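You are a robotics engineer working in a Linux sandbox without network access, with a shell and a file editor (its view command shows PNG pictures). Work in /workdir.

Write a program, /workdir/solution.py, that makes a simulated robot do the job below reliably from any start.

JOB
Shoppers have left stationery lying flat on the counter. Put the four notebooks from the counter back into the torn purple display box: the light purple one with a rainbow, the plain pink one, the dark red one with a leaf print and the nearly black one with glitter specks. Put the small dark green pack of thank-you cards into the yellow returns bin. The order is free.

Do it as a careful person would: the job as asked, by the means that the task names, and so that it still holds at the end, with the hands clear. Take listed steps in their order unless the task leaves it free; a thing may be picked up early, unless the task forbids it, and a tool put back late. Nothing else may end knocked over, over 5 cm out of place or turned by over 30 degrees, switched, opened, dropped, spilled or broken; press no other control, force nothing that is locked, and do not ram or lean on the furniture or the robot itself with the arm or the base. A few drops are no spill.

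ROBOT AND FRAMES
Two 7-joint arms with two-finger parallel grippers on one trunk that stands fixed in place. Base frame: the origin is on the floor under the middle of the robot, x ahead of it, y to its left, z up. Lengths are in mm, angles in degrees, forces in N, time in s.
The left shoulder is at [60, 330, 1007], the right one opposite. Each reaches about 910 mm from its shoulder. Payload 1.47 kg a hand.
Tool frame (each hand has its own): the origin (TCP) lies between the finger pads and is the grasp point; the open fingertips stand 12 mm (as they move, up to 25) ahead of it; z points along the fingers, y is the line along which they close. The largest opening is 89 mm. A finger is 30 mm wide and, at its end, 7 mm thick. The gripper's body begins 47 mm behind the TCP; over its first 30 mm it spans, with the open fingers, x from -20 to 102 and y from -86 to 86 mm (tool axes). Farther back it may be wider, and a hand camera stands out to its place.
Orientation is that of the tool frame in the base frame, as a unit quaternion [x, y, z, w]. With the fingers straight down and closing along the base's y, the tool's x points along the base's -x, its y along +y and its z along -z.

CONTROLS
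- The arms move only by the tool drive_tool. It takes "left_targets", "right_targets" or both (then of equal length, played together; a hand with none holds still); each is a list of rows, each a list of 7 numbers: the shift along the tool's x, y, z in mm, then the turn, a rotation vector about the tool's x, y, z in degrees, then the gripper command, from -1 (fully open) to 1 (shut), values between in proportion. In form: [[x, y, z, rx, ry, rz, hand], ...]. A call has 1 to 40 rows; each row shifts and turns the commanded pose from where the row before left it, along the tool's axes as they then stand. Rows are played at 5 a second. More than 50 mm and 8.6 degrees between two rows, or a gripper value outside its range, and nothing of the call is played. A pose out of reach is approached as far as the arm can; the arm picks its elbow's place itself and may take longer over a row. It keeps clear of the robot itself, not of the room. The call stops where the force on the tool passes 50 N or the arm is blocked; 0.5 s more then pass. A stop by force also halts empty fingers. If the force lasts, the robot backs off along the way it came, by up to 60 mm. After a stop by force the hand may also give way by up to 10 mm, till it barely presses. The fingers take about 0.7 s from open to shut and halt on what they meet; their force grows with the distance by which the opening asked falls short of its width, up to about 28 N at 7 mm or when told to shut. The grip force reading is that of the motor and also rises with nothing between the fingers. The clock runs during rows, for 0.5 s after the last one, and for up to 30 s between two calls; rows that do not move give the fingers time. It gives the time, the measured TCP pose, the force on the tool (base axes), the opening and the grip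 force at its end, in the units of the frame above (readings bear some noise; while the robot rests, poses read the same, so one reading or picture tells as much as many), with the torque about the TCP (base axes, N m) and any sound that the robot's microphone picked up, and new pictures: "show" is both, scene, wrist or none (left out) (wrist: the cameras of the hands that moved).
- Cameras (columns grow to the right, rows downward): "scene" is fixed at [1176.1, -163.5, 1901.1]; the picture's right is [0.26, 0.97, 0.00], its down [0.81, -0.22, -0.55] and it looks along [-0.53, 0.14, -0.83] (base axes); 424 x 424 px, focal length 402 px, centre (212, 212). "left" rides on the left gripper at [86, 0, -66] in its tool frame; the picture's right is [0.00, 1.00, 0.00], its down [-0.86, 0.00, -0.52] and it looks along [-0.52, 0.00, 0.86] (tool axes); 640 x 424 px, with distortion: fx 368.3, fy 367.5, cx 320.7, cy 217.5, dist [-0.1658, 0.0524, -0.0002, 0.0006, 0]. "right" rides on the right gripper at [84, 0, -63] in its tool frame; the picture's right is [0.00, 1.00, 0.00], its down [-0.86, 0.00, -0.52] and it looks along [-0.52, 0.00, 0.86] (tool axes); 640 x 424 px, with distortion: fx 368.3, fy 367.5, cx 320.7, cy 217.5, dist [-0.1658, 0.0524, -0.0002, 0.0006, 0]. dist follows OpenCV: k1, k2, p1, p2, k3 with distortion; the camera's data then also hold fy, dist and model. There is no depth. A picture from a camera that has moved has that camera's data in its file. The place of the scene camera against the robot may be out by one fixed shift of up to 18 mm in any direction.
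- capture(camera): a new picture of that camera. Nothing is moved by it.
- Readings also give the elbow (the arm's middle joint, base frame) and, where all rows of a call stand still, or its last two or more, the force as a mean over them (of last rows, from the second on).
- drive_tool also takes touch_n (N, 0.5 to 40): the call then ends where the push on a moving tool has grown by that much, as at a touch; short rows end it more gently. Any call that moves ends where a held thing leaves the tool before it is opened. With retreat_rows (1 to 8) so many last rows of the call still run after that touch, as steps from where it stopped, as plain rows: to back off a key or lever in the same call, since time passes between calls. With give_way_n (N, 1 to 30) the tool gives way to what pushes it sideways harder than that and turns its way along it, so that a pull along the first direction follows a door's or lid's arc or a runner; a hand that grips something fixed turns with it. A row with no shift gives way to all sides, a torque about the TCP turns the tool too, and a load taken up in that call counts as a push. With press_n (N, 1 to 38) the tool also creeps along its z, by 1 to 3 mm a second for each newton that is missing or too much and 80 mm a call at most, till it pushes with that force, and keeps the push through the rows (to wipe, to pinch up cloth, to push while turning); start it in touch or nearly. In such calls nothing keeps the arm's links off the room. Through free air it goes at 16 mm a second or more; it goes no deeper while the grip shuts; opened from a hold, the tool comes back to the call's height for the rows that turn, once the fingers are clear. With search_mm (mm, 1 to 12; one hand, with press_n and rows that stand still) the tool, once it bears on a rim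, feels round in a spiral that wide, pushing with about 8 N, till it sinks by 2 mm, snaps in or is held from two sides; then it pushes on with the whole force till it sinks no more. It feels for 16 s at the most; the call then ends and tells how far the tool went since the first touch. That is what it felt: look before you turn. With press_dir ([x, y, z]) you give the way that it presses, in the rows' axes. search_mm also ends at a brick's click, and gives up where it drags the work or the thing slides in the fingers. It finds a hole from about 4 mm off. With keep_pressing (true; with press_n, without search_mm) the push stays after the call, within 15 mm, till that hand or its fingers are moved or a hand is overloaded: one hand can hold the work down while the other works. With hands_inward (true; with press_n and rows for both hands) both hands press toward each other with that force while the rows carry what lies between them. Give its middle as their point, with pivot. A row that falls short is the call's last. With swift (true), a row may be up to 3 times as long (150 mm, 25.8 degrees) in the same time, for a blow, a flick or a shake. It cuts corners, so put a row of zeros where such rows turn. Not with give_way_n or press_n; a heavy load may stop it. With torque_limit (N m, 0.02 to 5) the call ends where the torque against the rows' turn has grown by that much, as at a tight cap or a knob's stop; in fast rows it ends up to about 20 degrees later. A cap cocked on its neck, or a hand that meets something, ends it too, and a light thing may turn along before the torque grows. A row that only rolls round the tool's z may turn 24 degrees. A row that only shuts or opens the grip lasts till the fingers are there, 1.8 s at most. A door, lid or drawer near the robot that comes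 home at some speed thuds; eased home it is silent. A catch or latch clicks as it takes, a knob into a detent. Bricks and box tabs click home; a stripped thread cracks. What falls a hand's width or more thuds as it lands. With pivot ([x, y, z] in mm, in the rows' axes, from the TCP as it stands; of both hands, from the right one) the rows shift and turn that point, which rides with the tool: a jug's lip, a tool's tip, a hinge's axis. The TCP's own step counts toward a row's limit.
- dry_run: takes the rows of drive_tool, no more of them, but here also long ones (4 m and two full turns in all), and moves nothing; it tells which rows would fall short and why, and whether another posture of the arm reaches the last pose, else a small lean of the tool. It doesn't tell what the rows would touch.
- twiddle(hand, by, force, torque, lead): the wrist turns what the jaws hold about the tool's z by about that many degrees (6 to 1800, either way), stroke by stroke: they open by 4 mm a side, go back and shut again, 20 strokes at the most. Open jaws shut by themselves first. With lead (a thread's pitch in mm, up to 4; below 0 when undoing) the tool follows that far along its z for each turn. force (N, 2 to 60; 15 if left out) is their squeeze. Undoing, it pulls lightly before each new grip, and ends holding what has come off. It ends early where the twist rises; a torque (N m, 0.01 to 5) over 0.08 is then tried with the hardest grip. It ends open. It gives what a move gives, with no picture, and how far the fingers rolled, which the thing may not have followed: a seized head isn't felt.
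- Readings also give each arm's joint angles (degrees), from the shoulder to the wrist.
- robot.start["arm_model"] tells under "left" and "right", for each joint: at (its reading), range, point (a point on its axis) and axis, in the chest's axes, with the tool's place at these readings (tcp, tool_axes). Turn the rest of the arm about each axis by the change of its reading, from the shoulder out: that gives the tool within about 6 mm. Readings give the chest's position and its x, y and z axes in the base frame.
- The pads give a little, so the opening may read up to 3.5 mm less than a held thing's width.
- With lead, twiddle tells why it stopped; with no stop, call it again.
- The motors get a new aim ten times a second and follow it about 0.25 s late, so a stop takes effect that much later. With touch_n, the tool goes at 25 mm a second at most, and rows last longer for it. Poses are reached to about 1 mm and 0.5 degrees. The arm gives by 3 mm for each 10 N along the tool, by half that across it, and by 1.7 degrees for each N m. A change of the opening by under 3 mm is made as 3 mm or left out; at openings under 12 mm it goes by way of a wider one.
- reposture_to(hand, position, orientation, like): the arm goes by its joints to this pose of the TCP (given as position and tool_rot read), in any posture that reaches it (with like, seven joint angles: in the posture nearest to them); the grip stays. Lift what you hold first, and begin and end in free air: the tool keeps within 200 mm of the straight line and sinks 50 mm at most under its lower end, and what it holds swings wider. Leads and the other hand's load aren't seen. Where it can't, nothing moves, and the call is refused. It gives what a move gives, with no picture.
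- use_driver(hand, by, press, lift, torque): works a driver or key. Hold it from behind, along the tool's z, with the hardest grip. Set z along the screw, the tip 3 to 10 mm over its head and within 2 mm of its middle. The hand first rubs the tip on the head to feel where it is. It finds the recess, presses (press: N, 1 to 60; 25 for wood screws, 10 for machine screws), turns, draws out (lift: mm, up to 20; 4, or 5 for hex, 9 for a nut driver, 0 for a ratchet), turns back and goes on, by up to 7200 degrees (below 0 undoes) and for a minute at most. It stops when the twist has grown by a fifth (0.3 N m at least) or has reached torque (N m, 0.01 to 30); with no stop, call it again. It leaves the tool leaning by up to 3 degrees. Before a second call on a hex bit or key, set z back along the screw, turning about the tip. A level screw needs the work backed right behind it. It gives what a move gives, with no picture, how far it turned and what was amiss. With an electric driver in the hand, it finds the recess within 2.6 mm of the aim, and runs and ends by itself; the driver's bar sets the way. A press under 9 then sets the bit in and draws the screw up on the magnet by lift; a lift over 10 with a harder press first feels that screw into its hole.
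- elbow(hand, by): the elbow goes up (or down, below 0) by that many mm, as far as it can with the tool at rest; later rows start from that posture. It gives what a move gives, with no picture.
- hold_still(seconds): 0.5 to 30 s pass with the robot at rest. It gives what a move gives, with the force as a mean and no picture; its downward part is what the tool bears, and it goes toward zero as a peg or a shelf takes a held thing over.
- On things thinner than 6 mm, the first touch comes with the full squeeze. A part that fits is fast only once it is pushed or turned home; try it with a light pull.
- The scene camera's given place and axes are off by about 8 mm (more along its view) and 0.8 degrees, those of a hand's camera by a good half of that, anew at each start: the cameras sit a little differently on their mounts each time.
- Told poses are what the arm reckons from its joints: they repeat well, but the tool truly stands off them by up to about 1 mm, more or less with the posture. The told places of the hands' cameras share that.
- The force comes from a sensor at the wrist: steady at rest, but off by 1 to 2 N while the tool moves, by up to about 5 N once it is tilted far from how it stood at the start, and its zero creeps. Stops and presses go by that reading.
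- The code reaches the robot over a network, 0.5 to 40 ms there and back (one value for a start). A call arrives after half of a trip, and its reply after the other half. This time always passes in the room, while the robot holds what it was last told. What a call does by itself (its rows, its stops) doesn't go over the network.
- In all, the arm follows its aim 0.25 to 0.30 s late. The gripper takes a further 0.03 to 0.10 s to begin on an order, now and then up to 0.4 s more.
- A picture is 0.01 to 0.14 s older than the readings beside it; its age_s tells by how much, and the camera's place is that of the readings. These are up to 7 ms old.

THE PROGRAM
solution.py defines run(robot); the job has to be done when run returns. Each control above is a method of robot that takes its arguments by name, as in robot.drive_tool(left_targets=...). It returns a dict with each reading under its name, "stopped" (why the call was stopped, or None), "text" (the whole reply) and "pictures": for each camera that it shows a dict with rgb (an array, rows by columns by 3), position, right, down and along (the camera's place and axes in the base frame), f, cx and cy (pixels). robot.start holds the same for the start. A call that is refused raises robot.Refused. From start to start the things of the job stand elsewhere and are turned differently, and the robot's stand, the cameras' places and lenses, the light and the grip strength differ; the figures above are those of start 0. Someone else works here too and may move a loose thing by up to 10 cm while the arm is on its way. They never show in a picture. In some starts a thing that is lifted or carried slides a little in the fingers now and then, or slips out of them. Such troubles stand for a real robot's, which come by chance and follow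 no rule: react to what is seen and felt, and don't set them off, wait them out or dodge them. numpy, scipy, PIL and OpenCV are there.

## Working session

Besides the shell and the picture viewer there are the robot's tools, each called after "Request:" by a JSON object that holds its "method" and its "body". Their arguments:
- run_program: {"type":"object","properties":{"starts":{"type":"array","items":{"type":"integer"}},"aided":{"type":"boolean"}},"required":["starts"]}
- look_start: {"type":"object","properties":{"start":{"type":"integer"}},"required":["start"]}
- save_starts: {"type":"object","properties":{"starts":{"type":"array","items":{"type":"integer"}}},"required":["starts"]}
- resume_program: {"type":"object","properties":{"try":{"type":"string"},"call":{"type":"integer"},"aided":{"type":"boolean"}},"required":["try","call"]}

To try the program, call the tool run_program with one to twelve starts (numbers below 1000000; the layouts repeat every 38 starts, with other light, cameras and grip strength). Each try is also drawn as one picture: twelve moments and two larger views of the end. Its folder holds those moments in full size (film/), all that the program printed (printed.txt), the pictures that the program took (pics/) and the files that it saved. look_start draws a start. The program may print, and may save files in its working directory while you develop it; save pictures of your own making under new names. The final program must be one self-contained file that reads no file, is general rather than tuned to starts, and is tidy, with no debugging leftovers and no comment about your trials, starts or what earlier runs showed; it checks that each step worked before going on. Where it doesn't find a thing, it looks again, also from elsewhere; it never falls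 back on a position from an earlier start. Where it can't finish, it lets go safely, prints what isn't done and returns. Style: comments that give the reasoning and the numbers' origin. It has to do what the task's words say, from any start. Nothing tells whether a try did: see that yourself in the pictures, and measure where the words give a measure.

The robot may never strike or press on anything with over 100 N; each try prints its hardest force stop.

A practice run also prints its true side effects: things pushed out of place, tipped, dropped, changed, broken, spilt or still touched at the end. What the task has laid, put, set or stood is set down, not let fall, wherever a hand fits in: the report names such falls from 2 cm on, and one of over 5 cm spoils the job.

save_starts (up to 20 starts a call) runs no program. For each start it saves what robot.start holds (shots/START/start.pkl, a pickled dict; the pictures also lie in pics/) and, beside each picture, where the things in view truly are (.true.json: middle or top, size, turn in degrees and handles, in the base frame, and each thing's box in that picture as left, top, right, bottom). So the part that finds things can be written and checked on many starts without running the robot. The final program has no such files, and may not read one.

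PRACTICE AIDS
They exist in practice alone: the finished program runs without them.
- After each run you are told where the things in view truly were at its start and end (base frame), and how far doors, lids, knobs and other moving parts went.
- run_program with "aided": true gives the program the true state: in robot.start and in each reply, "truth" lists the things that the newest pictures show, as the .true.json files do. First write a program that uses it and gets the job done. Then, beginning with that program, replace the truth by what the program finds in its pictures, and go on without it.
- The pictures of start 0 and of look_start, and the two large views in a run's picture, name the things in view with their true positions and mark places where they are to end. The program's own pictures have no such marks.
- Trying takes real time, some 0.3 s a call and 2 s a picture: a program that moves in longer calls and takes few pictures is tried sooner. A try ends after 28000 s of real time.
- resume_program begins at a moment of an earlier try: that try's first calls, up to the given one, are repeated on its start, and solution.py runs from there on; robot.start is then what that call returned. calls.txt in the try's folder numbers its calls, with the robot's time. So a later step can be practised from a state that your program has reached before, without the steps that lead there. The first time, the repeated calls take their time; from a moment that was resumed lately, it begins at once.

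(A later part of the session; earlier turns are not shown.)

```bash
cd /workdir && cat src/c_kin.py src/d_space.py src/e_body.py
```

```text
# -------------------------------------------------------------------------------- kinematics

def skew(v):
    return np.array([[0, -v[2], v[1]], [v[2], 0, -v[0]], [-v[1], v[0], 0]])


class Arm:
    """Forward and inverse kinematics of one arm, for many postures at once (rows of q)."""

    def __init__(self, model, chest):
        self.at = np.array(model["at"], float)
        self.low, self.high = np.array(model["range"], float).T
        self.points = np.array(model["point"], float) + chest
        self.axes = np.array([unit(a) for a in model["axis"]])
        self.tcp = np.array(model["tcp"], float) + chest
        self.tool = Rotation.from_matrix(np.array(model["tool_axes"]).T).as_matrix()
        self.shoulder = self.points[1]

        # Spheres that cover the links: (link, centre, radius). The housings of the shoulder,
        # elbow and wrist stand out sideways along their joints' axes.
        _, shoulder, upper, elbow, _, wrist, flange = self.points
        forearm = elbow + (wrist - elbow) - self.axes[4] * np.dot(wrist - elbow, self.axes[4])
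        spheres = [(2, shoulder + (upper - shoulder) * t, 60) for t in (0.3, 0.55, 0.8)]
        spheres += [(4, forearm + (wrist - forearm) * t, 52) for t in (0, 0.2, 0.4, 0.6, 0.8)]
        for side in (-1, 1):
            spheres += [(1, shoulder + side * 55 * self.axes[1], 62),
                        (3, elbow + side * 45 * self.axes[3], 58),
                        (4, wrist + side * 45 * self.axes[5], 48)]
        spheres += [(5, flange - self.tool[:, 2] * d, 46) for d in (10, 55, 100)]
        self.links, self.centres, self.radii = (np.array(column) for column in zip(*spheres))

    def frames(self, q):
        """The motion (rotation, shift) of each link since the model's own posture."""
        angles = np.radians(np.atleast_2d(q) - self.at)
        rot, shift = np.tile(np.eye(3), (len(angles), 1, 1)), np.zeros((len(angles), 3))
        rots, shifts = [], []
        for angle, axis, point in zip(angles.T, self.axes, self.points):
            k = skew(axis)
            moved = rot @ (np.eye(3) + np.sin(angle)[:, None, None] * k
                           + (1 - np.cos(angle))[:, None, None] * (k @ k))
            rot, shift = moved, shift + rot @ point - moved @ point
            rots.append(rot)
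            shifts.append(shift)
        return np.stack(rots, 1), np.stack(shifts, 1)

    def pose(self, q):
        rots, shifts = self.frames(q)
        return rots[:, 6] @ self.tcp + shifts[:, 6], rots[:, 6] @ self.tool

    def spheres(self, q):
        rots, shifts = self.frames(q)
        return np.einsum("nkij,kj->nki", rots[:, self.links], self.centres) + shifts[:, self.links]

    def solve(self, q, position, rotation, rounds, centring=False):
        """Damped least squares from q. Returns the postures and what they miss by, in mm."""
        lever = 200.0  # mm of position that a radian of orientation counts for
        q = np.array(q, float)
        middle, half = (self.high + self.low) / 2, (self.high - self.low) / 2
        for i in range(rounds + 1):
            rots, shifts = self.frames(q)
            tcp = rots[:, 6] @ self.tcp + shifts[:, 6]
            twist = Rotation.from_matrix(rotation @ (rots[:, 6] @ self.tool).transpose(0, 2, 1))
            error = np.concatenate([position - tcp, twist.as_rotvec() * lever], 1)
            if i == rounds:
                return q, np.linalg.norm(error, axis=1)
            joint_axes = np.einsum("nkij,kj->nki", rots, self.axes)
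            joints = np.einsum("nkij,kj->nki", rots, self.points) + shifts
            jac = np.concatenate([np.cross(joint_axes, tcp[:, None] - joints), joint_axes * lever], 2)
            jac = jac.transpose(0, 2, 1)
            inverse = np.linalg.solve(jac @ jac.transpose(0, 2, 1) + 60 * np.eye(6), jac).transpose(0, 2, 1)
            # With centring, the spare seventh freedom keeps the joints off their stops.
            drift = -0.12 * ((q - middle) / half) ** 9 * (centring and i < rounds - 2)
            error = error - np.einsum("nij,nj->ni", jac, drift)
            step = np.degrees(drift + np.einsum("nij,nj->ni", inverse, error))
            step *= np.minimum(1, 25 / np.maximum(abs(step).max(1, keepdims=True), 1e-9))
            q = np.clip(q + step, self.low + 2, self.high - 2)


# ------------------------------------------------------------------------------------- space

ORIGIN = np.zeros(3)


def solid(place, xs, ys, zs, pad=0.0):
    """An upright block given in a place's frame, swollen by pad."""
    low, high = np.array([xs, ys, zs], float).T
    return np.array([*from_place(place, (low + high) / 2), place[2], *(high - low) / 2, pad])


def ball(centre, radius):
    return np.array([*centre, 0, 0, 0, 0, radius])


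# The robot's stand: base plate, camera mast and the two arms' columns.
STAND = [solid(ORIGIN, (-130, 160), (-455, 455), (680, 740)),
         solid(ORIGIN, (-100, -100), (0, 0), (740, 1900), 30),
         solid(ORIGIN, (60, 60), (330, 330), (740, 960), 62),
         solid(ORIGIN, (60, 60), (-330, -330), (740, 960), 62)]

# What stands fixed on and around the counter, in the counter's frame, measured from pictures.
FURNITURE = (((0, 760), (-2000, 0), (0, TOP), 0),  # the counter itself
             ((-22, 0), (-2000, 0), (0, 800), 0),  # drawer handles
             ((265, 570), (-865, -620), (TOP, 918), 3),  # price checker, less the rim next to the bin
             ((525, 660), (-860, -600), (915, 1160), 15),  # its display
             ((355, 545), (-1050, -910), (TOP, 965), 10),  # printer
             ((435, 600), (-345, -35), (TOP, 925), 3),  # tray behind the box
             ((325, 800), (10, 1200), (0, 1700), 15),  # shelves beside the counter
             ((190, 800), (10, 1200), (0, 680), 15),  # their deeper lower boards
             ((630, 800), (-2000, 0), (1060, 1700), 15))  # pegboard with hooks


def container_solids(kind, place, pad=2.0):
    if kind == "bin":
        x, y, high = BIN_X, BIN_Y, (TOP, TOP + BIN_HIGH)
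        return ([solid(place, (s * x, s * x), (-y, y), high, pad + 1) for s in (-0.985, 0.985)]
                + [solid(place, (-x, x), (s * y, s * y), high, pad + 1) for s in (-0.985, 0.985)])
    x, y = BOX_X - 1, BOX_Y - 1
    parts = [((x, x), (-y, y), BOX_BACK), ((-FLAP_REACH, -x), (-BOX_GAP, BOX_GAP), FLAP_HIGH),
             ((-x, -x), (BOX_GAP, y), BOX_FRONT), ((-x, -x), (-y, -BOX_GAP), BOX_FRONT)]
    for side in (-y, y):  # the sloping side walls, in two steps
        parts += [((-x, 20), (side, side), (BOX_FRONT + BOX_BACK) / 2 + 3),
                  ((20, x), (side, side), BOX_BACK)]
    return [solid(place, xs, ys, (TOP, TOP + high), pad + 1) for xs, ys, high in parts]


def clearance(solids, centres, radii):
    """For each row of spheres, its least distance from the solids; 100 stands for more."""
    least = np.full(len(centres), 100.0)
    low, high = centres.min((0, 1)), centres.max((0, 1))
    for block in solids:
        reach = np.hypot(*block[4:6]), np.hypot(*block[4:6]), block[6]
        apart = np.maximum(low - block[:3], block[:3] - high) - reach
        if apart.max() < 100 + block[7] + radii.max():
            out = abs(into_place(block[[0, 1, 3]], centres) - UP * block[2]) - block[4:7]
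            distance = np.linalg.norm(np.maximum(out, 0), axis=-1) + np.minimum(out.max(-1), 0)
            least = np.minimum(least, (distance - radii).min(-1) - block[7])
    return least


def fingertip(gap):
    """How far the fingertips stand ahead of the TCP: the fingers swing forward as they shut."""
    return np.interp(gap, (0, 20, 40, 67, 89), (24.4, 24, 22.5, 19.3, 12))


@dataclass(frozen=True)
class Load:
    """A flat thing in the jaws; it lies in the tool's x-z plane."""
    flat: Flat
    depth: float  # how far the fingertips reach over it

    @property
    def ahead(self):
        """From the TCP to its free edge."""
        return fingertip(self.flat.thick) - self.depth + self.flat.along

    @property
    def middle(self):
        return np.array([0, 0, self.ahead - self.flat.along / 2])


def hand_shape(gap, load=None):
    """Spheres (x, y, z, radius) in the tool's frame that cover the hand and its load."""
    tip = fingertip(gap)
    knuckle = np.interp(gap, (6, 40, 89), (55, 68, 86)), np.interp(gap, (6, 40, 89), (-41, -48, -66))
    finger = [(x, gap / 2 + 3.5, tip - 4, 4) for x in (-10, 0, 10)]
    for x in (-8, 8):
        finger += [(x, gap / 2 + 6.5, tip - back, 7) for back in (16, 28, 40)]
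        link = np.linspace((gap / 2 + 12, tip - 46), (knuckle[0] - 9, knuckle[1] - 4), 3)
        finger += [(x, y, z, 10) for y, z in (*link, ((knuckle[0] + 32) / 2, knuckle[1] - 16))]
    shape = finger + [(x, -y, z, r) for x, y, z, r in finger]
    shape += [(0, y, -70, 24) for y in (-27, 0, 27)]  # body
    shape += [(0, y, z, 36) for y in (-15, 15) for z in (-100, -130)]
    shape += [(78, 0, -72, 30), (46, 0, -88, 26)]  # camera and its bracket
    if load is not None:
        r = load.flat.thick / 2 + 0.5
        side, front, back = load.flat.across / 2 - r, load.ahead - r, load.ahead - load.flat.along + r
        shape += [(x, 0, z, r) for x in (-side, side) for z in np.linspace(back, front, 12)]
        shape += [(x, 0, z, r) for x in np.linspace(-side, side, 9)[1:-1] for z in (back, front)]
    return np.array(shape, float)


def placed(shape, positions, rotations):
    """The centres and radii of a shape's spheres at each of these tool poses."""
    return positions[:, None] + shape[:, :3] @ rotations.transpose(0, 2, 1), shape[:, 3]


def between(start, end, pace):
    """Poses from just after start to end, no more than pace (mm, degrees) apart."""
    twist = Rotation.from_matrix(start[1].T @ end[1]).as_rotvec(degrees=True)
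    count = max(1, np.linalg.norm(end[0] - start[0]) / pace[0], np.linalg.norm(twist) / pace[1])
    shares = np.linspace(0, 1, int(np.ceil(count)) + 1)[1:, None]
    return (start[0] + shares * (end[0] - start[0]),
            start[1] @ Rotation.from_rotvec(shares * twist, degrees=True).as_matrix())


# ------------------------------------------------------------------------------------ motion

WRIST, WRIST_REACH = 247.0, 720.0  # from the TCP back to the wrist; from the shoulder out to it
JOINT_ROOM = 13.0  # nearer to a stop than this, the arm's own planner swings the elbow about
TRAVEL_ROOM, LINK_ROOM, HAND_ROOM = 25.0, 12.0, 2.0  # clearances kept
PARKED = np.array([0.0, -28, 0, 46, 0, 70, 0])  # upright, within 230 mm of the first axis
JOINT_WEIGHTS = np.array([1.0, 1.0, 0.8, 0.8, 0.5, 0.5, 0.3])  # how far each joint swings things


@dataclass
class Move:
    """A way of doing a step: tool poses to be run straight through, each with its hand shape."""
    hand: str
    steps: list  # of (position, rotation, shape)
    cost: float = 0.0
    detail: object = None


class Body:
    """The robot's two arms: readings, collision checks, planning and moving."""

    def __init__(self, robot):
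        self.robot, self.state = robot, robot.start
        chest = np.array(self.state["chest position"])
        self.arms = {hand: Arm(self.state["arm_model"][hand], chest) for hand in HANDS}
        self.asked = dict.fromkeys(HANDS, OPEN)  # the openings last ordered
        self.loads = dict.fromkeys(HANDS)
        self.mounts = dict.fromkeys(("scene", *HANDS), np.zeros(3))  # see View
        self.room = []  # the solids around the robot
        self.random = np.random.default_rng(0)

    def pose(self, hand):
        return (np.array(self.state[hand + "_position"], float),
                Rotation.from_quat(self.state[hand + "_tool_rot"]).as_matrix())

    def joints(self, hand):
        return np.array(self.state[hand + "_joint angles"], float)

    def gap(self, hand):
        return self.state[hand + "_finger_gap"]

    def shape(self, hand):
        return hand_shape(self.gap(hand), self.loads[hand])

    def spheres(self, hand):
        """The centres and radii of the spheres that cover an arm as it now stands."""
        arm, (position, rotation) = self.arms[hand], self.pose(hand)
        centres, radii = placed(self.shape(hand), position[None], rotation[None])
        return np.vstack([arm.spheres(self.joints(hand))[0], centres[0]]), np.r_[arm.radii, radii]

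    def view(self, camera, picture, counter):
        columns = lattice([60], [-330, 330], np.arange(760, 1000, 45))
        centres, radii = zip(*map(self.spheres, HANDS), (columns, np.full(len(columns), 62)))
        return View(picture, self.mounts[camera], np.concatenate(centres), np.concatenate(radii), counter)

    def solids(self, hand, alone):
        """What this arm has to avoid; alone, the other arm is taken to be parked."""
        if alone:
            return self.room + STAND + [solid(self.arms[other(hand)].shoulder * (1, 1, 0),
                                              (0, 0), (0, 0), (1000, 1800), 130)]
        return self.room + STAND + [ball(c, r + 15) for c, r in zip(*self.spheres(other(hand))) if r >= 10]

    def link_room(self, hand, q, solids):
        """The clearance of the links from the solids, and of the hand from its own upper arm."""
        arm = self.arms[hand]
        centres = arm.spheres(q)
        upper = arm.links < 3  # these always touch their own column
        room = clearance(solids, centres[:, ~upper], arm.radii[~upper])
        room = np.minimum(room, clearance(self.room + STAND[:2], centres[:, upper], arm.radii[upper]))
        parts, radii = placed(np.array([[0, 0, -40, 70], [70, 0, -75, 40]]), *arm.pose(q))
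        apart = np.linalg.norm(parts[:, :, None] - centres[:, None, arm.links < 4], axis=-1)
        return np.minimum(room, (apart - radii[:, None] - arm.radii[arm.links < 4]).min((1, 2)))

    # ---- planning

    def entries(self, move, slack=0.0, here=False):
        """The postures from which a move can be run through, each with a cost, best first.
        slack asks for more room all round; here, for the posture that the arm is in."""
        arm, solids = self.arms[move.hand], self.solids(move.hand, alone=not here)
        if any(np.linalg.norm(p - r[:, 2] * WRIST - arm.shoulder) > WRIST_REACH for p, r, _ in move.steps):
            return []
        track = [move.steps[0][:2]]
        for start, end in zip([move.steps[0]] + move.steps, move.steps):
            if clearance(solids, *placed(end[2], *between(start, end, (8, 3)))).min() < HAND_ROOM:
                return []
            track += zip(*between(start, end, (45, 14)))
        now = self.joints(move.hand)
        seeds = np.vstack([now, now + self.random.normal(0, 20, (5, 7)),
                           self.random.uniform(arm.low, arm.high, (42, 7)) * 0.8])
        entry, miss = arm.solve([now], *track[0], 6) if here else arm.solve(seeds, *track[0], 22, True)
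        entry = entry[miss < 1.5]
        entry = entry[np.unique(np.round(entry / 15), axis=0, return_index=True)[1]]
        q, worst = entry, np.zeros(len(entry))
        for position, rotation in track[1:]:  # the robot follows rows by least joint motion, too
            if not len(q):
                break
            moved, miss = arm.solve(q, position, rotation, 3)
            stops = np.minimum(moved - arm.low, arm.high - moved).min(1) - JOINT_ROOM - slack
            room = self.link_room(move.hand, moved, solids) - LINK_ROOM - slack
            swing = abs(moved - q).max(1)
            worst = np.maximum(worst, 6 * np.maximum(25 - stops, 0) + 3 * np.maximum(50 - room, 0)
                               + 10 * np.maximum(swing - 15, 0))
            good = (miss < 1.5) & (stops > 0) & (room > 0) & (swing < 28)
            entry, q, worst = entry[good], moved[good], worst[good]
        awkward = 3 * np.maximum(-35 - entry[:, 1], 0)  # the robot avoids leaning far back
        costs = worst + awkward + np.linalg.norm((entry - now) * JOINT_WEIGHTS, axis=1)
        return [(costs[i], entry[i]) for i in np.argsort(costs)]

    def rank(self, moves, patience=25, **options):
        """The feasible ones among the moves as (cost, move, posture), cheapest first."""
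        found, since = [], 0
        for move in sorted(moves, key=lambda m: m.cost):
            if found and (since > patience or move.cost > found[0][0]):
                break
            found += [(move.cost + cost, move, q) for cost, q in self.entries(move, **options)[:2]]
            found.sort(key=lambda f: f[0])
            since += bool(found)
        return found

    def route(self, hand, goal, growth, within):
        """Postures that lead to the goal through free air, or None. A lazy roadmap: the shortest
        chain of random postures is checked, and a blocked link is struck out, till one is clear.
        growth: mm of clearance to be gained per degree away from a tight end. within: a further
        clearance to be kept, as a function of the load's middle."""
        arm, start, shape = self.arms[hand], self.joints(hand), self.shape(hand)
        solids = self.solids(hand, alone=False)

        def room(q):
            positions, rotations = arm.pose(q)
            least = np.minimum(self.link_room(hand, q, solids),
                               clearance(solids, *placed(shape, positions, rotations)))
            if within is None:
                return least
            return np.minimum(least, within(positions + rotations @ self.loads[hand].middle))

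        ends = np.array([start, goal])
        tight = room(ends) - 4

        def clear(q):
            away = abs(q[:, None] - ends).max(2)
            return room(q) >= np.minimum(TRAVEL_ROOM, (tight + growth * away).min(1))

        def passable(a, b):
            return clear(np.linspace(a, b, int(abs(b - a).max() / 2.5) + 2)).all()

        if passable(start, goal):
            return [goal]
        shares = self.random.uniform(0, 1, (400, 1))
        spreads = self.random.choice([10, 20, 35, 55], (400, 1))
        nodes = start + shares * (goal - start) + spreads * self.random.normal(size=(400, 7))
        nodes = np.clip(nodes, arm.low + 5, arm.high - 5)
        nodes = np.vstack([ends, nodes[clear(nodes)][:150]])
        lengths = np.linalg.norm((nodes[:, None] - nodes) * JOINT_WEIGHTS, axis=2) ** 1.1 + 10
        checked = set()
        for _ in range(400):
            before = dijkstra(lengths, indices=1, return_predecessors=True)[1]
            chain = [0]
            while before[chain[-1]] >= 0:
                chain.append(before[chain[-1]])
            if len(chain) < 2:
                break
            for a, b in zip(chain, chain[1:]):
                if (a, b) not in checked and not passable(nodes[a], nodes[b]):
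                    lengths[a, b] = lengths[b, a] = 0  # no link
                    break
                checked.add((a, b))
            else:
                return list(nodes[chain[1:]])
        return None

    # ---- moving

    def track(self, hand, poses, pace):
        """The poses with so many put in between that none is over pace (mm, degrees) away."""
        return [pose for start, end in zip([self.pose(hand), *poses], poses)
                for pose in zip(*between(start, end, pace))]

    def rows(self, hand, track):
        grip = np.clip(1 - 2 * self.asked[hand] / OPEN, -1, 1)
        rows = []
        for (start, own), (end, rotation) in zip([self.pose(hand), *track], track):
            twist = Rotation.from_matrix(own.T @ rotation).as_rotvec(degrees=True)
            rows.append([float(v) for v in (*own.T @ (end - start), *twist, grip)])
        return {hand + "_targets": rows[:40]}

    def glide(self, hand, poses, pace=(35, 7), **options):
        """Moves straight through the poses. With touch_n, tells whether it ended at a touch."""
        track = self.track(hand, poses, pace)
        while track:
            self.state = self.robot.drive_tool(**self.rows(hand, track), **options)
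            self.check_load(hand)
            stopped, played = self.state["stopped"], 40
            if stopped and "left the tool" in stopped:
                # With the load still there, or none to lose, the robot has mistaken a pressed
                # thing for a held one.
                played = int(re.search(r"row (\d+)|$", stopped)[1] or 1)
                if played >= len(track):
                    track, poses = [], [self.pose(hand)]
            elif stopped and "touch_n" in options:
                return True
            elif stopped:
                raise Trouble(stopped)
            track = self.track(hand, track[played:], (pace[0] + 6, pace[1] + 1))
        if np.linalg.norm(self.pose(hand)[0] - poses[-1][0]) > 12:
            raise Trouble(f"the {hand} hand fell short")
        return False

    def grip(self, hand, gap):
        self.asked[hand] = gap
        if abs(self.gap(hand) - gap) > 3:
            self.state = self.robot.drive_tool(**self.rows(hand, [self.pose(hand)]))

    def check_load(self, hand):
        """The shut jaws read the thing's thickness, less up to 3.5 mm, for as long as it is there."""
        load = self.loads[hand]
        if load is not None and self.state["stopped"]:
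            self.state = self.robot.hold_still(seconds=0.5) | {"stopped": self.state["stopped"]}
        if load is not None and not 2.5 < self.gap(hand) < load.flat.thick + 4:
            self.loads[hand] = None
            raise Dropped(f"the {load.flat.name} is not in the {hand} hand")

    def hop(self, hand, q):
        """Goes to a posture; tells whether the robot took it rather than another with that pose."""
        (position,), (rotation,) = self.arms[hand].pose(q)
        self.state = self.robot.reposture_to(
            hand=hand, position=position.tolist(), like=q.tolist(),
            orientation=Rotation.from_matrix(rotation).as_quat().tolist())
        self.check_load(hand)
        if self.state["stopped"]:
            raise Trouble(self.state["stopped"])
        return self.is_at(hand, q)

    def is_at(self, hand, q):
        arm, now = self.arms[hand], self.joints(hand)
        return (np.linalg.norm(arm.spheres(now) - arm.spheres(q), axis=-1).max() < 40
                and abs(now - q).max() < 25)

    def travel(self, hand, goal, within=None):
        """Takes an arm through free air to a posture, in hops short enough to keep to the route."""
        for growth in (0.7, 0.7, 0.1, 0.1, 0.1):
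            route = self.route(hand, goal, growth, within if growth > 0.5 else None)
            if route is None:
                continue
            hops = []
            for a, b in zip([self.joints(hand)] + route, route):
                span = abs((b - a) * np.maximum(JOINT_WEIGHTS, 0.6)).max()
                hops += list(np.linspace(a, b, int(span / 60) + 2)[1:]) if span > 1 else []
            with contextlib.suppress(self.robot.Refused):
                if all(self.hop(hand, q) for q in hops[:-1]):
                    if hops:
                        self.hop(hand, hops[-1])
                    return True
        return False

    def park(self, hand):
        """Stands an arm up over its own column, out of the other's way."""
        arm, now, solids = self.arms[hand], self.joints(hand), self.solids(hand, alone=False)
        out = self.pose(hand)[0] - arm.shoulder
        if out[2] > 620 and np.hypot(*out[:2]) < 230:
            return True
        goals = PARKED + np.outer(np.arange(-150, 151, 30), np.eye(7)[0])
        room = np.minimum(self.link_room(hand, goals, solids),
                          clearance(solids, *placed(self.shape(hand), *arm.pose(goals))))
        costs = abs(goals[:, 0] - now[0] - now[2] / 2) + 5 * np.maximum(TRAVEL_ROOM + 15 - room, 0)
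        return any(self.travel(hand, goal) for goal in goals[np.argsort(costs)[:3]])

    def can_run(self, move):
        """Whether a move runs from the present posture, by this model and by the robot's own."""
        if not self.entries(move, -6, here=True):
            return False
        rows = self.rows(move.hand, self.track(move.hand, move.steps, (400, 90)))
        return not self.robot.dry_run(**rows).get(move.hand + " hand would fall short")

    def begin(self, moves, within=None):
        """Takes an arm to the start of the best of the moves that proves feasible; returns it."""
        for _, move, q in self.rank(moves)[:6]:
            if not self.park(other(move.hand)):  # the two are in each other's way
                self.park(move.hand)
            if self.park(other(move.hand)) and self.travel(move.hand, q, within) and self.can_run(move):
                return move
        raise Trouble("no arm has a way to do this step")

    def back_off(self, hand):
        """After a mishap: out along the roomiest of a few short ways."""
        position, rotation = self.pose(hand)
        solids, shape = self.solids(hand, alone=False), self.shape(hand)
        ways = [[(position - rotation[:, 2] * back, rotation),
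                 (position - rotation[:, 2] * back + UP * up, rotation)]
                for back, up in ((0, 0), (0, 110), (60, 60), (110, 0))]

        def room(way):
            rooms = [clearance(solids, *placed(shape, *between(a, b, (8, 3))))
                     for a, b in zip([(position, rotation)] + way, way)]
            return 3 * min(np.concatenate(rooms).min(), 5) + min(rooms[-1][-1], 60)

        with contextlib.suppress(Trouble, self.robot.Refused):
            self.glide(hand, max(ways, key=room), (15, 5))
```

```bash
cd /workdir && cat src/f_lane.py src/g_plan.py
```

```text
# ----------------------------------------------------------------------------------- sliding

def separation(places, half, place, size):
    """How far rectangles at these places keep from another one; below 0 they overlap."""
    dx, dy = places[:, 0] - place[0], places[:, 1] - place[1]
    own, its = np.radians(places[:, 2]), np.radians(place[2])
    c, s = abs(np.cos(own - its)), abs(np.sin(own - its))
    gaps = []
    for yaw, a, b in ((own, half, size), (its, size, half)):
        gaps += [abs(dx * np.cos(yaw) + dy * np.sin(yaw)) - a[0] - b[0] * c - b[1] * s,
                 abs(dy * np.cos(yaw) - dx * np.sin(yaw)) - a[1] - b[0] * s - b[1] * c]
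    return np.max(gaps, 0)


class Lane:
    """The cheapest ways to slide one thing across the counter, in the counter's frame."""
    PITCH = np.array([10.0, 15.0, 15.0])

    def __init__(self, flat, start, fixed, loose, shoulders):
        """fixed and loose: (place, half sizes) of what must not be met, and of the other things."""
        self.half, self.start = (flat.length / 2, flat.width / 2), start
        self.fixed, self.loose, self.shoulders = fixed, loose, shoulders
        ticks = [np.arange(low, high, pitch) for low, high, pitch in zip(
            (20, -1500, 0), (max(200, start[0] + 60), -20, 180), self.PITCH)]
        self.grid = lattice(*ticks)
        index = np.arange(len(self.grid)).reshape([len(t) for t in ticks])
        ends = np.array([np.roll(index, step, (0, 1, 2)).ravel() for step in
                         ((1, 0, 0), (0, 1, 0), (1, 1, 0), (1, -1, 0), (0, 0, 1))]).ravel()
        starts = np.tile(index.ravel(), 5)
        near = np.abs(self.grid[starts, :2] - self.grid[ends, :2]).max(1) < 20  # only yaw wraps round
        starts, ends, strain = starts[near], ends[near], self.strain(self.grid)
        efforts = self.length(self.grid[starts], self.grid[ends]) * (strain[starts] + strain[ends]) / 2
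        links = sparse.csr_matrix((efforts, (starts, ends)), shape=(index.size, index.size))
        self.costs, self.before = dijkstra(links, directed=False, indices=self.node(start),
                                           return_predecessors=True)

    def node(self, place):
        apart = self.grid - place
        apart[:, 2] = wrap(apart[:, 2], 180)
        return np.argmin(((apart / self.PITCH) ** 2).sum(1))

    def strain(self, places):
        """The cost of each mm at these places: 1 in the open, steeply more toward any contact."""
        strain = 1 + ramp(places[:, 0], 75, 25) + 2 * np.maximum(0, np.maximum(20 - places[:, 0], places[:, 1] + 55))
        for others, room, weight in ((self.fixed, 28, 6.0), (self.loose, 16, 2.0)):
            for place, size in others:
                gap = separation(places, self.half, place, size)
                strain += weight * (ramp(gap, room, 0) ** 2 + np.maximum(2 - gap, 0))
        return strain

    def length(self, a, b):
        """A degree counts as a mm, but for much more where no hand reaches well enough to twist."""
        reach = np.linalg.norm(a[:, None, :2] - self.shoulders, axis=2).min(1)
        return (np.linalg.norm((b - a)[:, :2], axis=1)
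                + abs(wrap(b - a, 180)[:, 2]) * (1 + 6 * ramp(reach, 600, 760)))

    def efforts(self, places):
        strain = self.strain(places)
        return np.cumsum(self.length(places[:-1], places[1:]) * (strain[:-1] + strain[1:]) / 2)

    def strokes(self, goal):
        """The ends of straight strokes that lead toward the goal, each with what is left after it."""
        chain = [self.node(goal)]
        while self.before[chain[-1]] >= 0:
            chain.append(self.before[chain[-1]])
        path = np.vstack([self.start, self.grid[chain[-2:0:-1]], goal])
        path[:, 2] = np.unwrap(path[:, 2], period=180)
        efforts = self.efforts(path)
        return [(end, efforts[-1] - effort) for end, effort in zip(path[1:], efforts)
                if self.efforts(np.linspace(self.start, end, 60))[-1] < 1.1 * effort + 15]


# ------------------------------------------------------------------------------------- moves

CAMERA, CAMERA_TILT = np.array([85.0, 0, -65]), 31.0  # on the hand, from the robot's data
PINCH_GAP = 40.0  # leaves 15 mm above and below the thing as the fingers go round it
EDGE_ROOM = 7.0  # between the lower fingertip and the counter's front
PINCH_DEPTH = {"box": (22, 32, 32), "bin": (17, 23, 28)}  # least, planned and most
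TIP_HALF = 12.0  # half the width of a fingertip's very end
CIRCLE, SLIDE_PER_DEGREE = 10.0, 2.4  # see circles
RELEASE_GAP, LAY_GAP = 16.0, 32.0
LEAN = 6.0  # a 7 by 152 mm notebook tips over from 2.6 degrees on, so it surely falls to the wall
FIRST_FOOT, NEXT_FOOT = 47.0, 16.0  # from a side wall, and from notebook to notebook: room for a finger


def look_moves(hand, shoulder, point, distance):
    """Poses from which the hand's camera looks at a point, the more steeply the better."""
    shape, out = hand_shape(OPEN), bearing(point - shoulder)
    for tilt, spin, farther in itertools.product((0, 20, 40, 55), range(0, 360, 45), (0, 120)):
        along = turn(heading(out - 90), tilt) @ -UP
        rotation = axes(along, heading(out + spin)) @ turn((0, 1, 0), CAMERA_TILT)
        position = point - along * (distance + farther) - rotation @ CAMERA
        yield Move(hand, [(position, rotation, shape)], 3 * tilt + farther / 2)


def holds(flat, twist):
    """Where the two fingertips may press: (spot on the cover, direction of the line between them,
    cost). For a twist, spread across one end is best: pressed in the middle, a thing grips the
    counter at all four corners, with more leverage than the fingers have."""
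    ends = [((s * (flat.length / 2 - 19), 0), 90, 0) for s in (1, -1)]
    sides = [((0, s * (flat.width / 2 - 19)), 0, 10 + twist / 3) for s in (1, -1)]
    middle = [((0, 0), line, 10 + twist / 2) for line in range(0, 180, 30)]
    return ends + sides + middle


def stroke_moves(hand, shoulder, flat, counter, start, end):
    """Ways to press a thing's cover and slide it from start to end (in the counter's frame). The
    fingers are fully open, where they are stiffest."""
    twist = abs(end[2] - start[2])
    places = np.linspace(start, end, int(max(np.hypot(*(end - start)[:2]) / 40, twist / 8)) + 2)
    places = [combine(counter, place) for place in places]
    shape = hand_shape(OPEN)
    shape[shape[:, 2] < -20, 3] += CIRCLE * (circles(start, end) > 0)
    for spot, line, cost in holds(flat, twist):
        tips = np.array(spot) + np.outer((-1, 1), heading(line)[:2]) * (OPEN / 2 + 3.5)
        tips = into_place(counter, [from_place(place, tips) for place in places])
        inside = np.minimum(tips[..., 0], -tips[..., 1])
        if inside.min() < -4 or inside.mean(1).min() < 18:  # past an edge they would tip it up
            continue
        for flip, tilt in itertools.product((0, 180), (0, 18, -18, 33, -33, 46, -46)):
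            own = axes(-UP, heading(line + flip + 90)) @ turn((0, 1, 0), tilt)
            # A tilted fingertip bears on its corner, which lies lower than its middle.
            height = TOP + flat.thick + TIP_HALF * abs(np.sin(np.radians(tilt)))
            rotations = [turn(UP, place[2]) @ own for place in places]
            steps = [(from_place(place, (*spot, height)) - rotation[:, 2] * fingertip(OPEN), rotation, shape)
                     for place, rotation in zip(places, rotations)]
            (first, r0, _), (last, r1, _) = steps[0], steps[-1]
            out = (first - shoulder)[:2]
            if r0[:2, 2] @ unit(out) < -0.05 and np.hypot(*out) > 400:
                continue  # far out, only a lean toward the shoulder helps
            # Before and after, the hand stands back so that its camera sees the whole cover.
            before, after = (np.array([*place[:2], TOP]) + rotation @ (20, 0, -185)
                             for place, rotation in ((places[0], r0), (places[-1], r1)))
            yield Move(hand, [(before, r0, shape), (first + UP * 22, r0, shape), *steps,
                              (last + UP * 22, r1, shape), (after, r1, shape)], cost + 2.5 * abs(tilt))


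def circles(start, end):
    """A thing that is sliding anyway turns with little torque. Where a stroke is too short for
    its twist, the fingers go round in so many small circles meanwhile."""
    wanted = SLIDE_PER_DEGREE * abs(end[2] - start[2]) - np.hypot(*(end - start)[:2])
    return int(np.ceil(wanted / (2 * np.pi * CIRCLE))) if wanted > 12 else 0


def circling(poses, count):
    """The poses of a stroke with that many circles laid over them."""
    if not count:
        return poses
    shares = np.linspace(0, 1, 8 * count + 3)
    ticks = np.linspace(0, 1, len(poses))
    positions = interp1d(ticks, [pose[0] for pose in poses], axis=0)(shares)
    rotations = Slerp(ticks, Rotation.from_matrix([pose[1] for pose in poses]))(shares).as_matrix()
    positions[1:-1] += [CIRCLE * heading(45 * i) for i in range(8 * count + 1)]
    return list(zip(positions, rotations))


def pinch_moves(hand, flat, counter, place):
    """Ways to pinch and lift a thing that lies at this place (in the counter's frame), if it
    overhangs far enough. The lower finger, 30 mm wide, has to pass the counter's front."""
    slant = wrap(place[2] + flat.pinch_yaw, 180)
    if abs(slant) > 42:
        return
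    inside = (place[0] + EDGE_ROOM + 15 * abs(np.sin(np.radians(slant)))) / np.cos(np.radians(slant))
    least, _, most = PINCH_DEPTH[flat.home]
    load = Load(flat, min(flat.along / 2 - inside, most))
    if load.depth < least:
        return
    ahead = heading(counter[2] + slant)
    grasp = from_place(counter, (*place[:2], TOP + flat.thick / 2 + 0.5)) - ahead * load.middle[2]
    empty, full = hand_shape(PINCH_GAP), hand_shape(flat.thick, load)
    for side in (90, -90):
        rotation = axes(ahead, heading(counter[2] + slant + side))
        yield Move(hand, [(grasp + ahead * forth + UP * up, rotation, shape) for forth, up, shape in (
            (-50, 90, empty), (-50, 0, empty), (-3, 0, empty), (0, 20, hand_shape(flat.thick)),
            (30, 30, full), (35, 95, full))], 0.0, (load, grasp))


def stand_moves(hand, shoulder, load, box, feet):
    """Ways to stand a notebook in the box, leaning toward a side wall. It comes in through the
    torn front or from above, if need be tilted in its own plane for reach. feet: per side, how
    far from that wall the next one can stand."""
    full, empty = hand_shape(load.flat.thick, load), hand_shape(RELEASE_GAP)
    toward = np.sign(into_place(box, shoulder)[0])
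    for side, spare, facing, tilt in itertools.product((1, -1), (0, 7), (0, 180), (0, 15, 30, 45)):
        foot = side * (BOX_Y - WALL - feet[side] - spare)

        def pose(x, y, lift, pitch, lean, shape=full):
            """x and y: of the notebook's lower edge, as it would stand without the pitch."""
            upright = turn((1, 0, 0), -side * lean) @ axes(-UP, heading(facing))
            rotation = turn((0, 1, 0), toward * pitch) @ upright
            drop = (load.flat.along * np.cos(np.radians(pitch)) + load.flat.across * np.sin(np.radians(pitch))) / 2
            middle = (x, y, TOP + WALL + lift + drop) + side * np.sin(np.radians(lean)) * load.flat.along / 2 * np.array([0, 1, 0])
            return from_place(box, middle - rotation @ load.middle), turn(UP, box[2]) @ rotation, shape

        down = [pose(0, foot, 14, 0, LEAN), pose(0, foot, 2, 0, LEAN), pose(0, foot, 45, 0, LEAN, empty),
                pose(toward * 40, foot / 2, 80, tilt / 2, 0, empty)]
        front = [pose(-215, 0, 55, tilt, 0), pose(-110, 0, 42, tilt, 0), pose(-25, 0, 40, tilt / 2, 0),
                 pose(0, 0, 25, 0, 0)]
        above = [pose(toward * tilt * 1.5, foot / 2, 195, tilt, 0), pose(toward * tilt / 3, foot / 2, 110, tilt / 1.5, 0),
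                 pose(0, foot / 2, 40, tilt / 6, 0)]
        for way, cost in ((front, 0), (above, 80)):
            yield Move(hand, way + down, cost + 3 * tilt + 10 * (feet[side] + 2 * spare - FIRST_FOOT),
                       (side, feet[side] + spare))


def pitched(ahead, angle, side):
    """The fingers pointing ahead and down by angle, closing up and down, the camera to one side."""
    return axes(turn(np.cross(UP, ahead), angle) @ ahead, turn(UP, side) @ ahead)


def lay_moves(hand, load, bin_):
    """Ways to set the pack's free edge down by one wall of the bin, with the hand as flat as the
    opposite wall allows. Lengthwise there is more room to let the held edge down afterwards."""
    flat = load.flat
    full = hand_shape(flat.thick, load)
    for yaw in range(0, 360, 10):
        c, s = abs(heading(yaw)[:2])
        spare = (np.array([BIN_X, BIN_Y]) - WALL - 7
                 - flat.along / 2 * np.array([c, s]) - flat.across / 2 * np.array([s, c]))
        middle = np.minimum(60 * np.array([c, s]), spare) * np.sign(heading(yaw)[:2])
        ahead = heading(bin_[2] + yaw)
        foot = from_place(bin_, (*middle, TOP + WALL + 3)) + ahead * flat.along / 2
        for side, pitch in itertools.product((90, -90), (42, 46, 51, 57)):
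            steps = []
            for back, up, flatter in ((45, 115, 10), (15, 60, 3), (0, 14, 0), (0, 3, 0)):
                rotation = pitched(ahead, pitch - flatter, side)
                steps.append((foot - ahead * back + UP * up - rotation[:, 2] * load.ahead, rotation, full))
            cost = 12 * abs(pitch - 46) + 100 * (s > c) + 14 * (11 - min(spare.min(), 11))
            yield Move(hand, steps, cost, (ahead, side))


def release_moves(hand, pose, load, ahead, side):
    """Ways for the lower finger to let the pack's held edge down and get out from under it. The
    cost follows the height from which that edge is left to drop."""
    along, shape = load.flat.along, hand_shape(LAY_GAP)
    foot = pose[0] + pose[1][:, 2] * load.ahead
    pitch = np.degrees(np.arcsin(-pose[1][2, 2]))

    def step(back, up, angle):
        rotation = pitched(ahead, angle, side)
        lower = rotation[:, 1] * -np.sign(rotation[:2, 1] @ ahead[:2]) * LAY_GAP / 2
        return foot - ahead * back + UP * up - lower - rotation[:, 2] * fingertip(LAY_GAP), rotation, shape

    for steep, back, up in itertools.product((82, 72, 62, 52), (108, 100, 90, 78), (10, 22, 36, 50)):
        drop = max(up, np.sqrt(max(along ** 2 - back ** 2, 0)))
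        yield Move(hand, [(*pose, shape), step(back * 0.75, (up + 45) / 2, (pitch + 2 * steep) / 3),
                          step(back, up, steep), step(back + 6, up + 45, steep),
                          step(back + 25, 125, (pitch + steep) / 2 - 8)], 30 * drop + 5 * up, LAY_GAP)
    # Where there is no room or reach for that, the fingers just part and draw back.
    shape = hand_shape(RELEASE_GAP)
    yield Move(hand, [(pose[0] - pose[1][:, 2] * back + UP * up, pose[1], shape)
                      for back, up in ((0, 0), (28, 0), (75, 30))], 3000, RELEASE_GAP)
```

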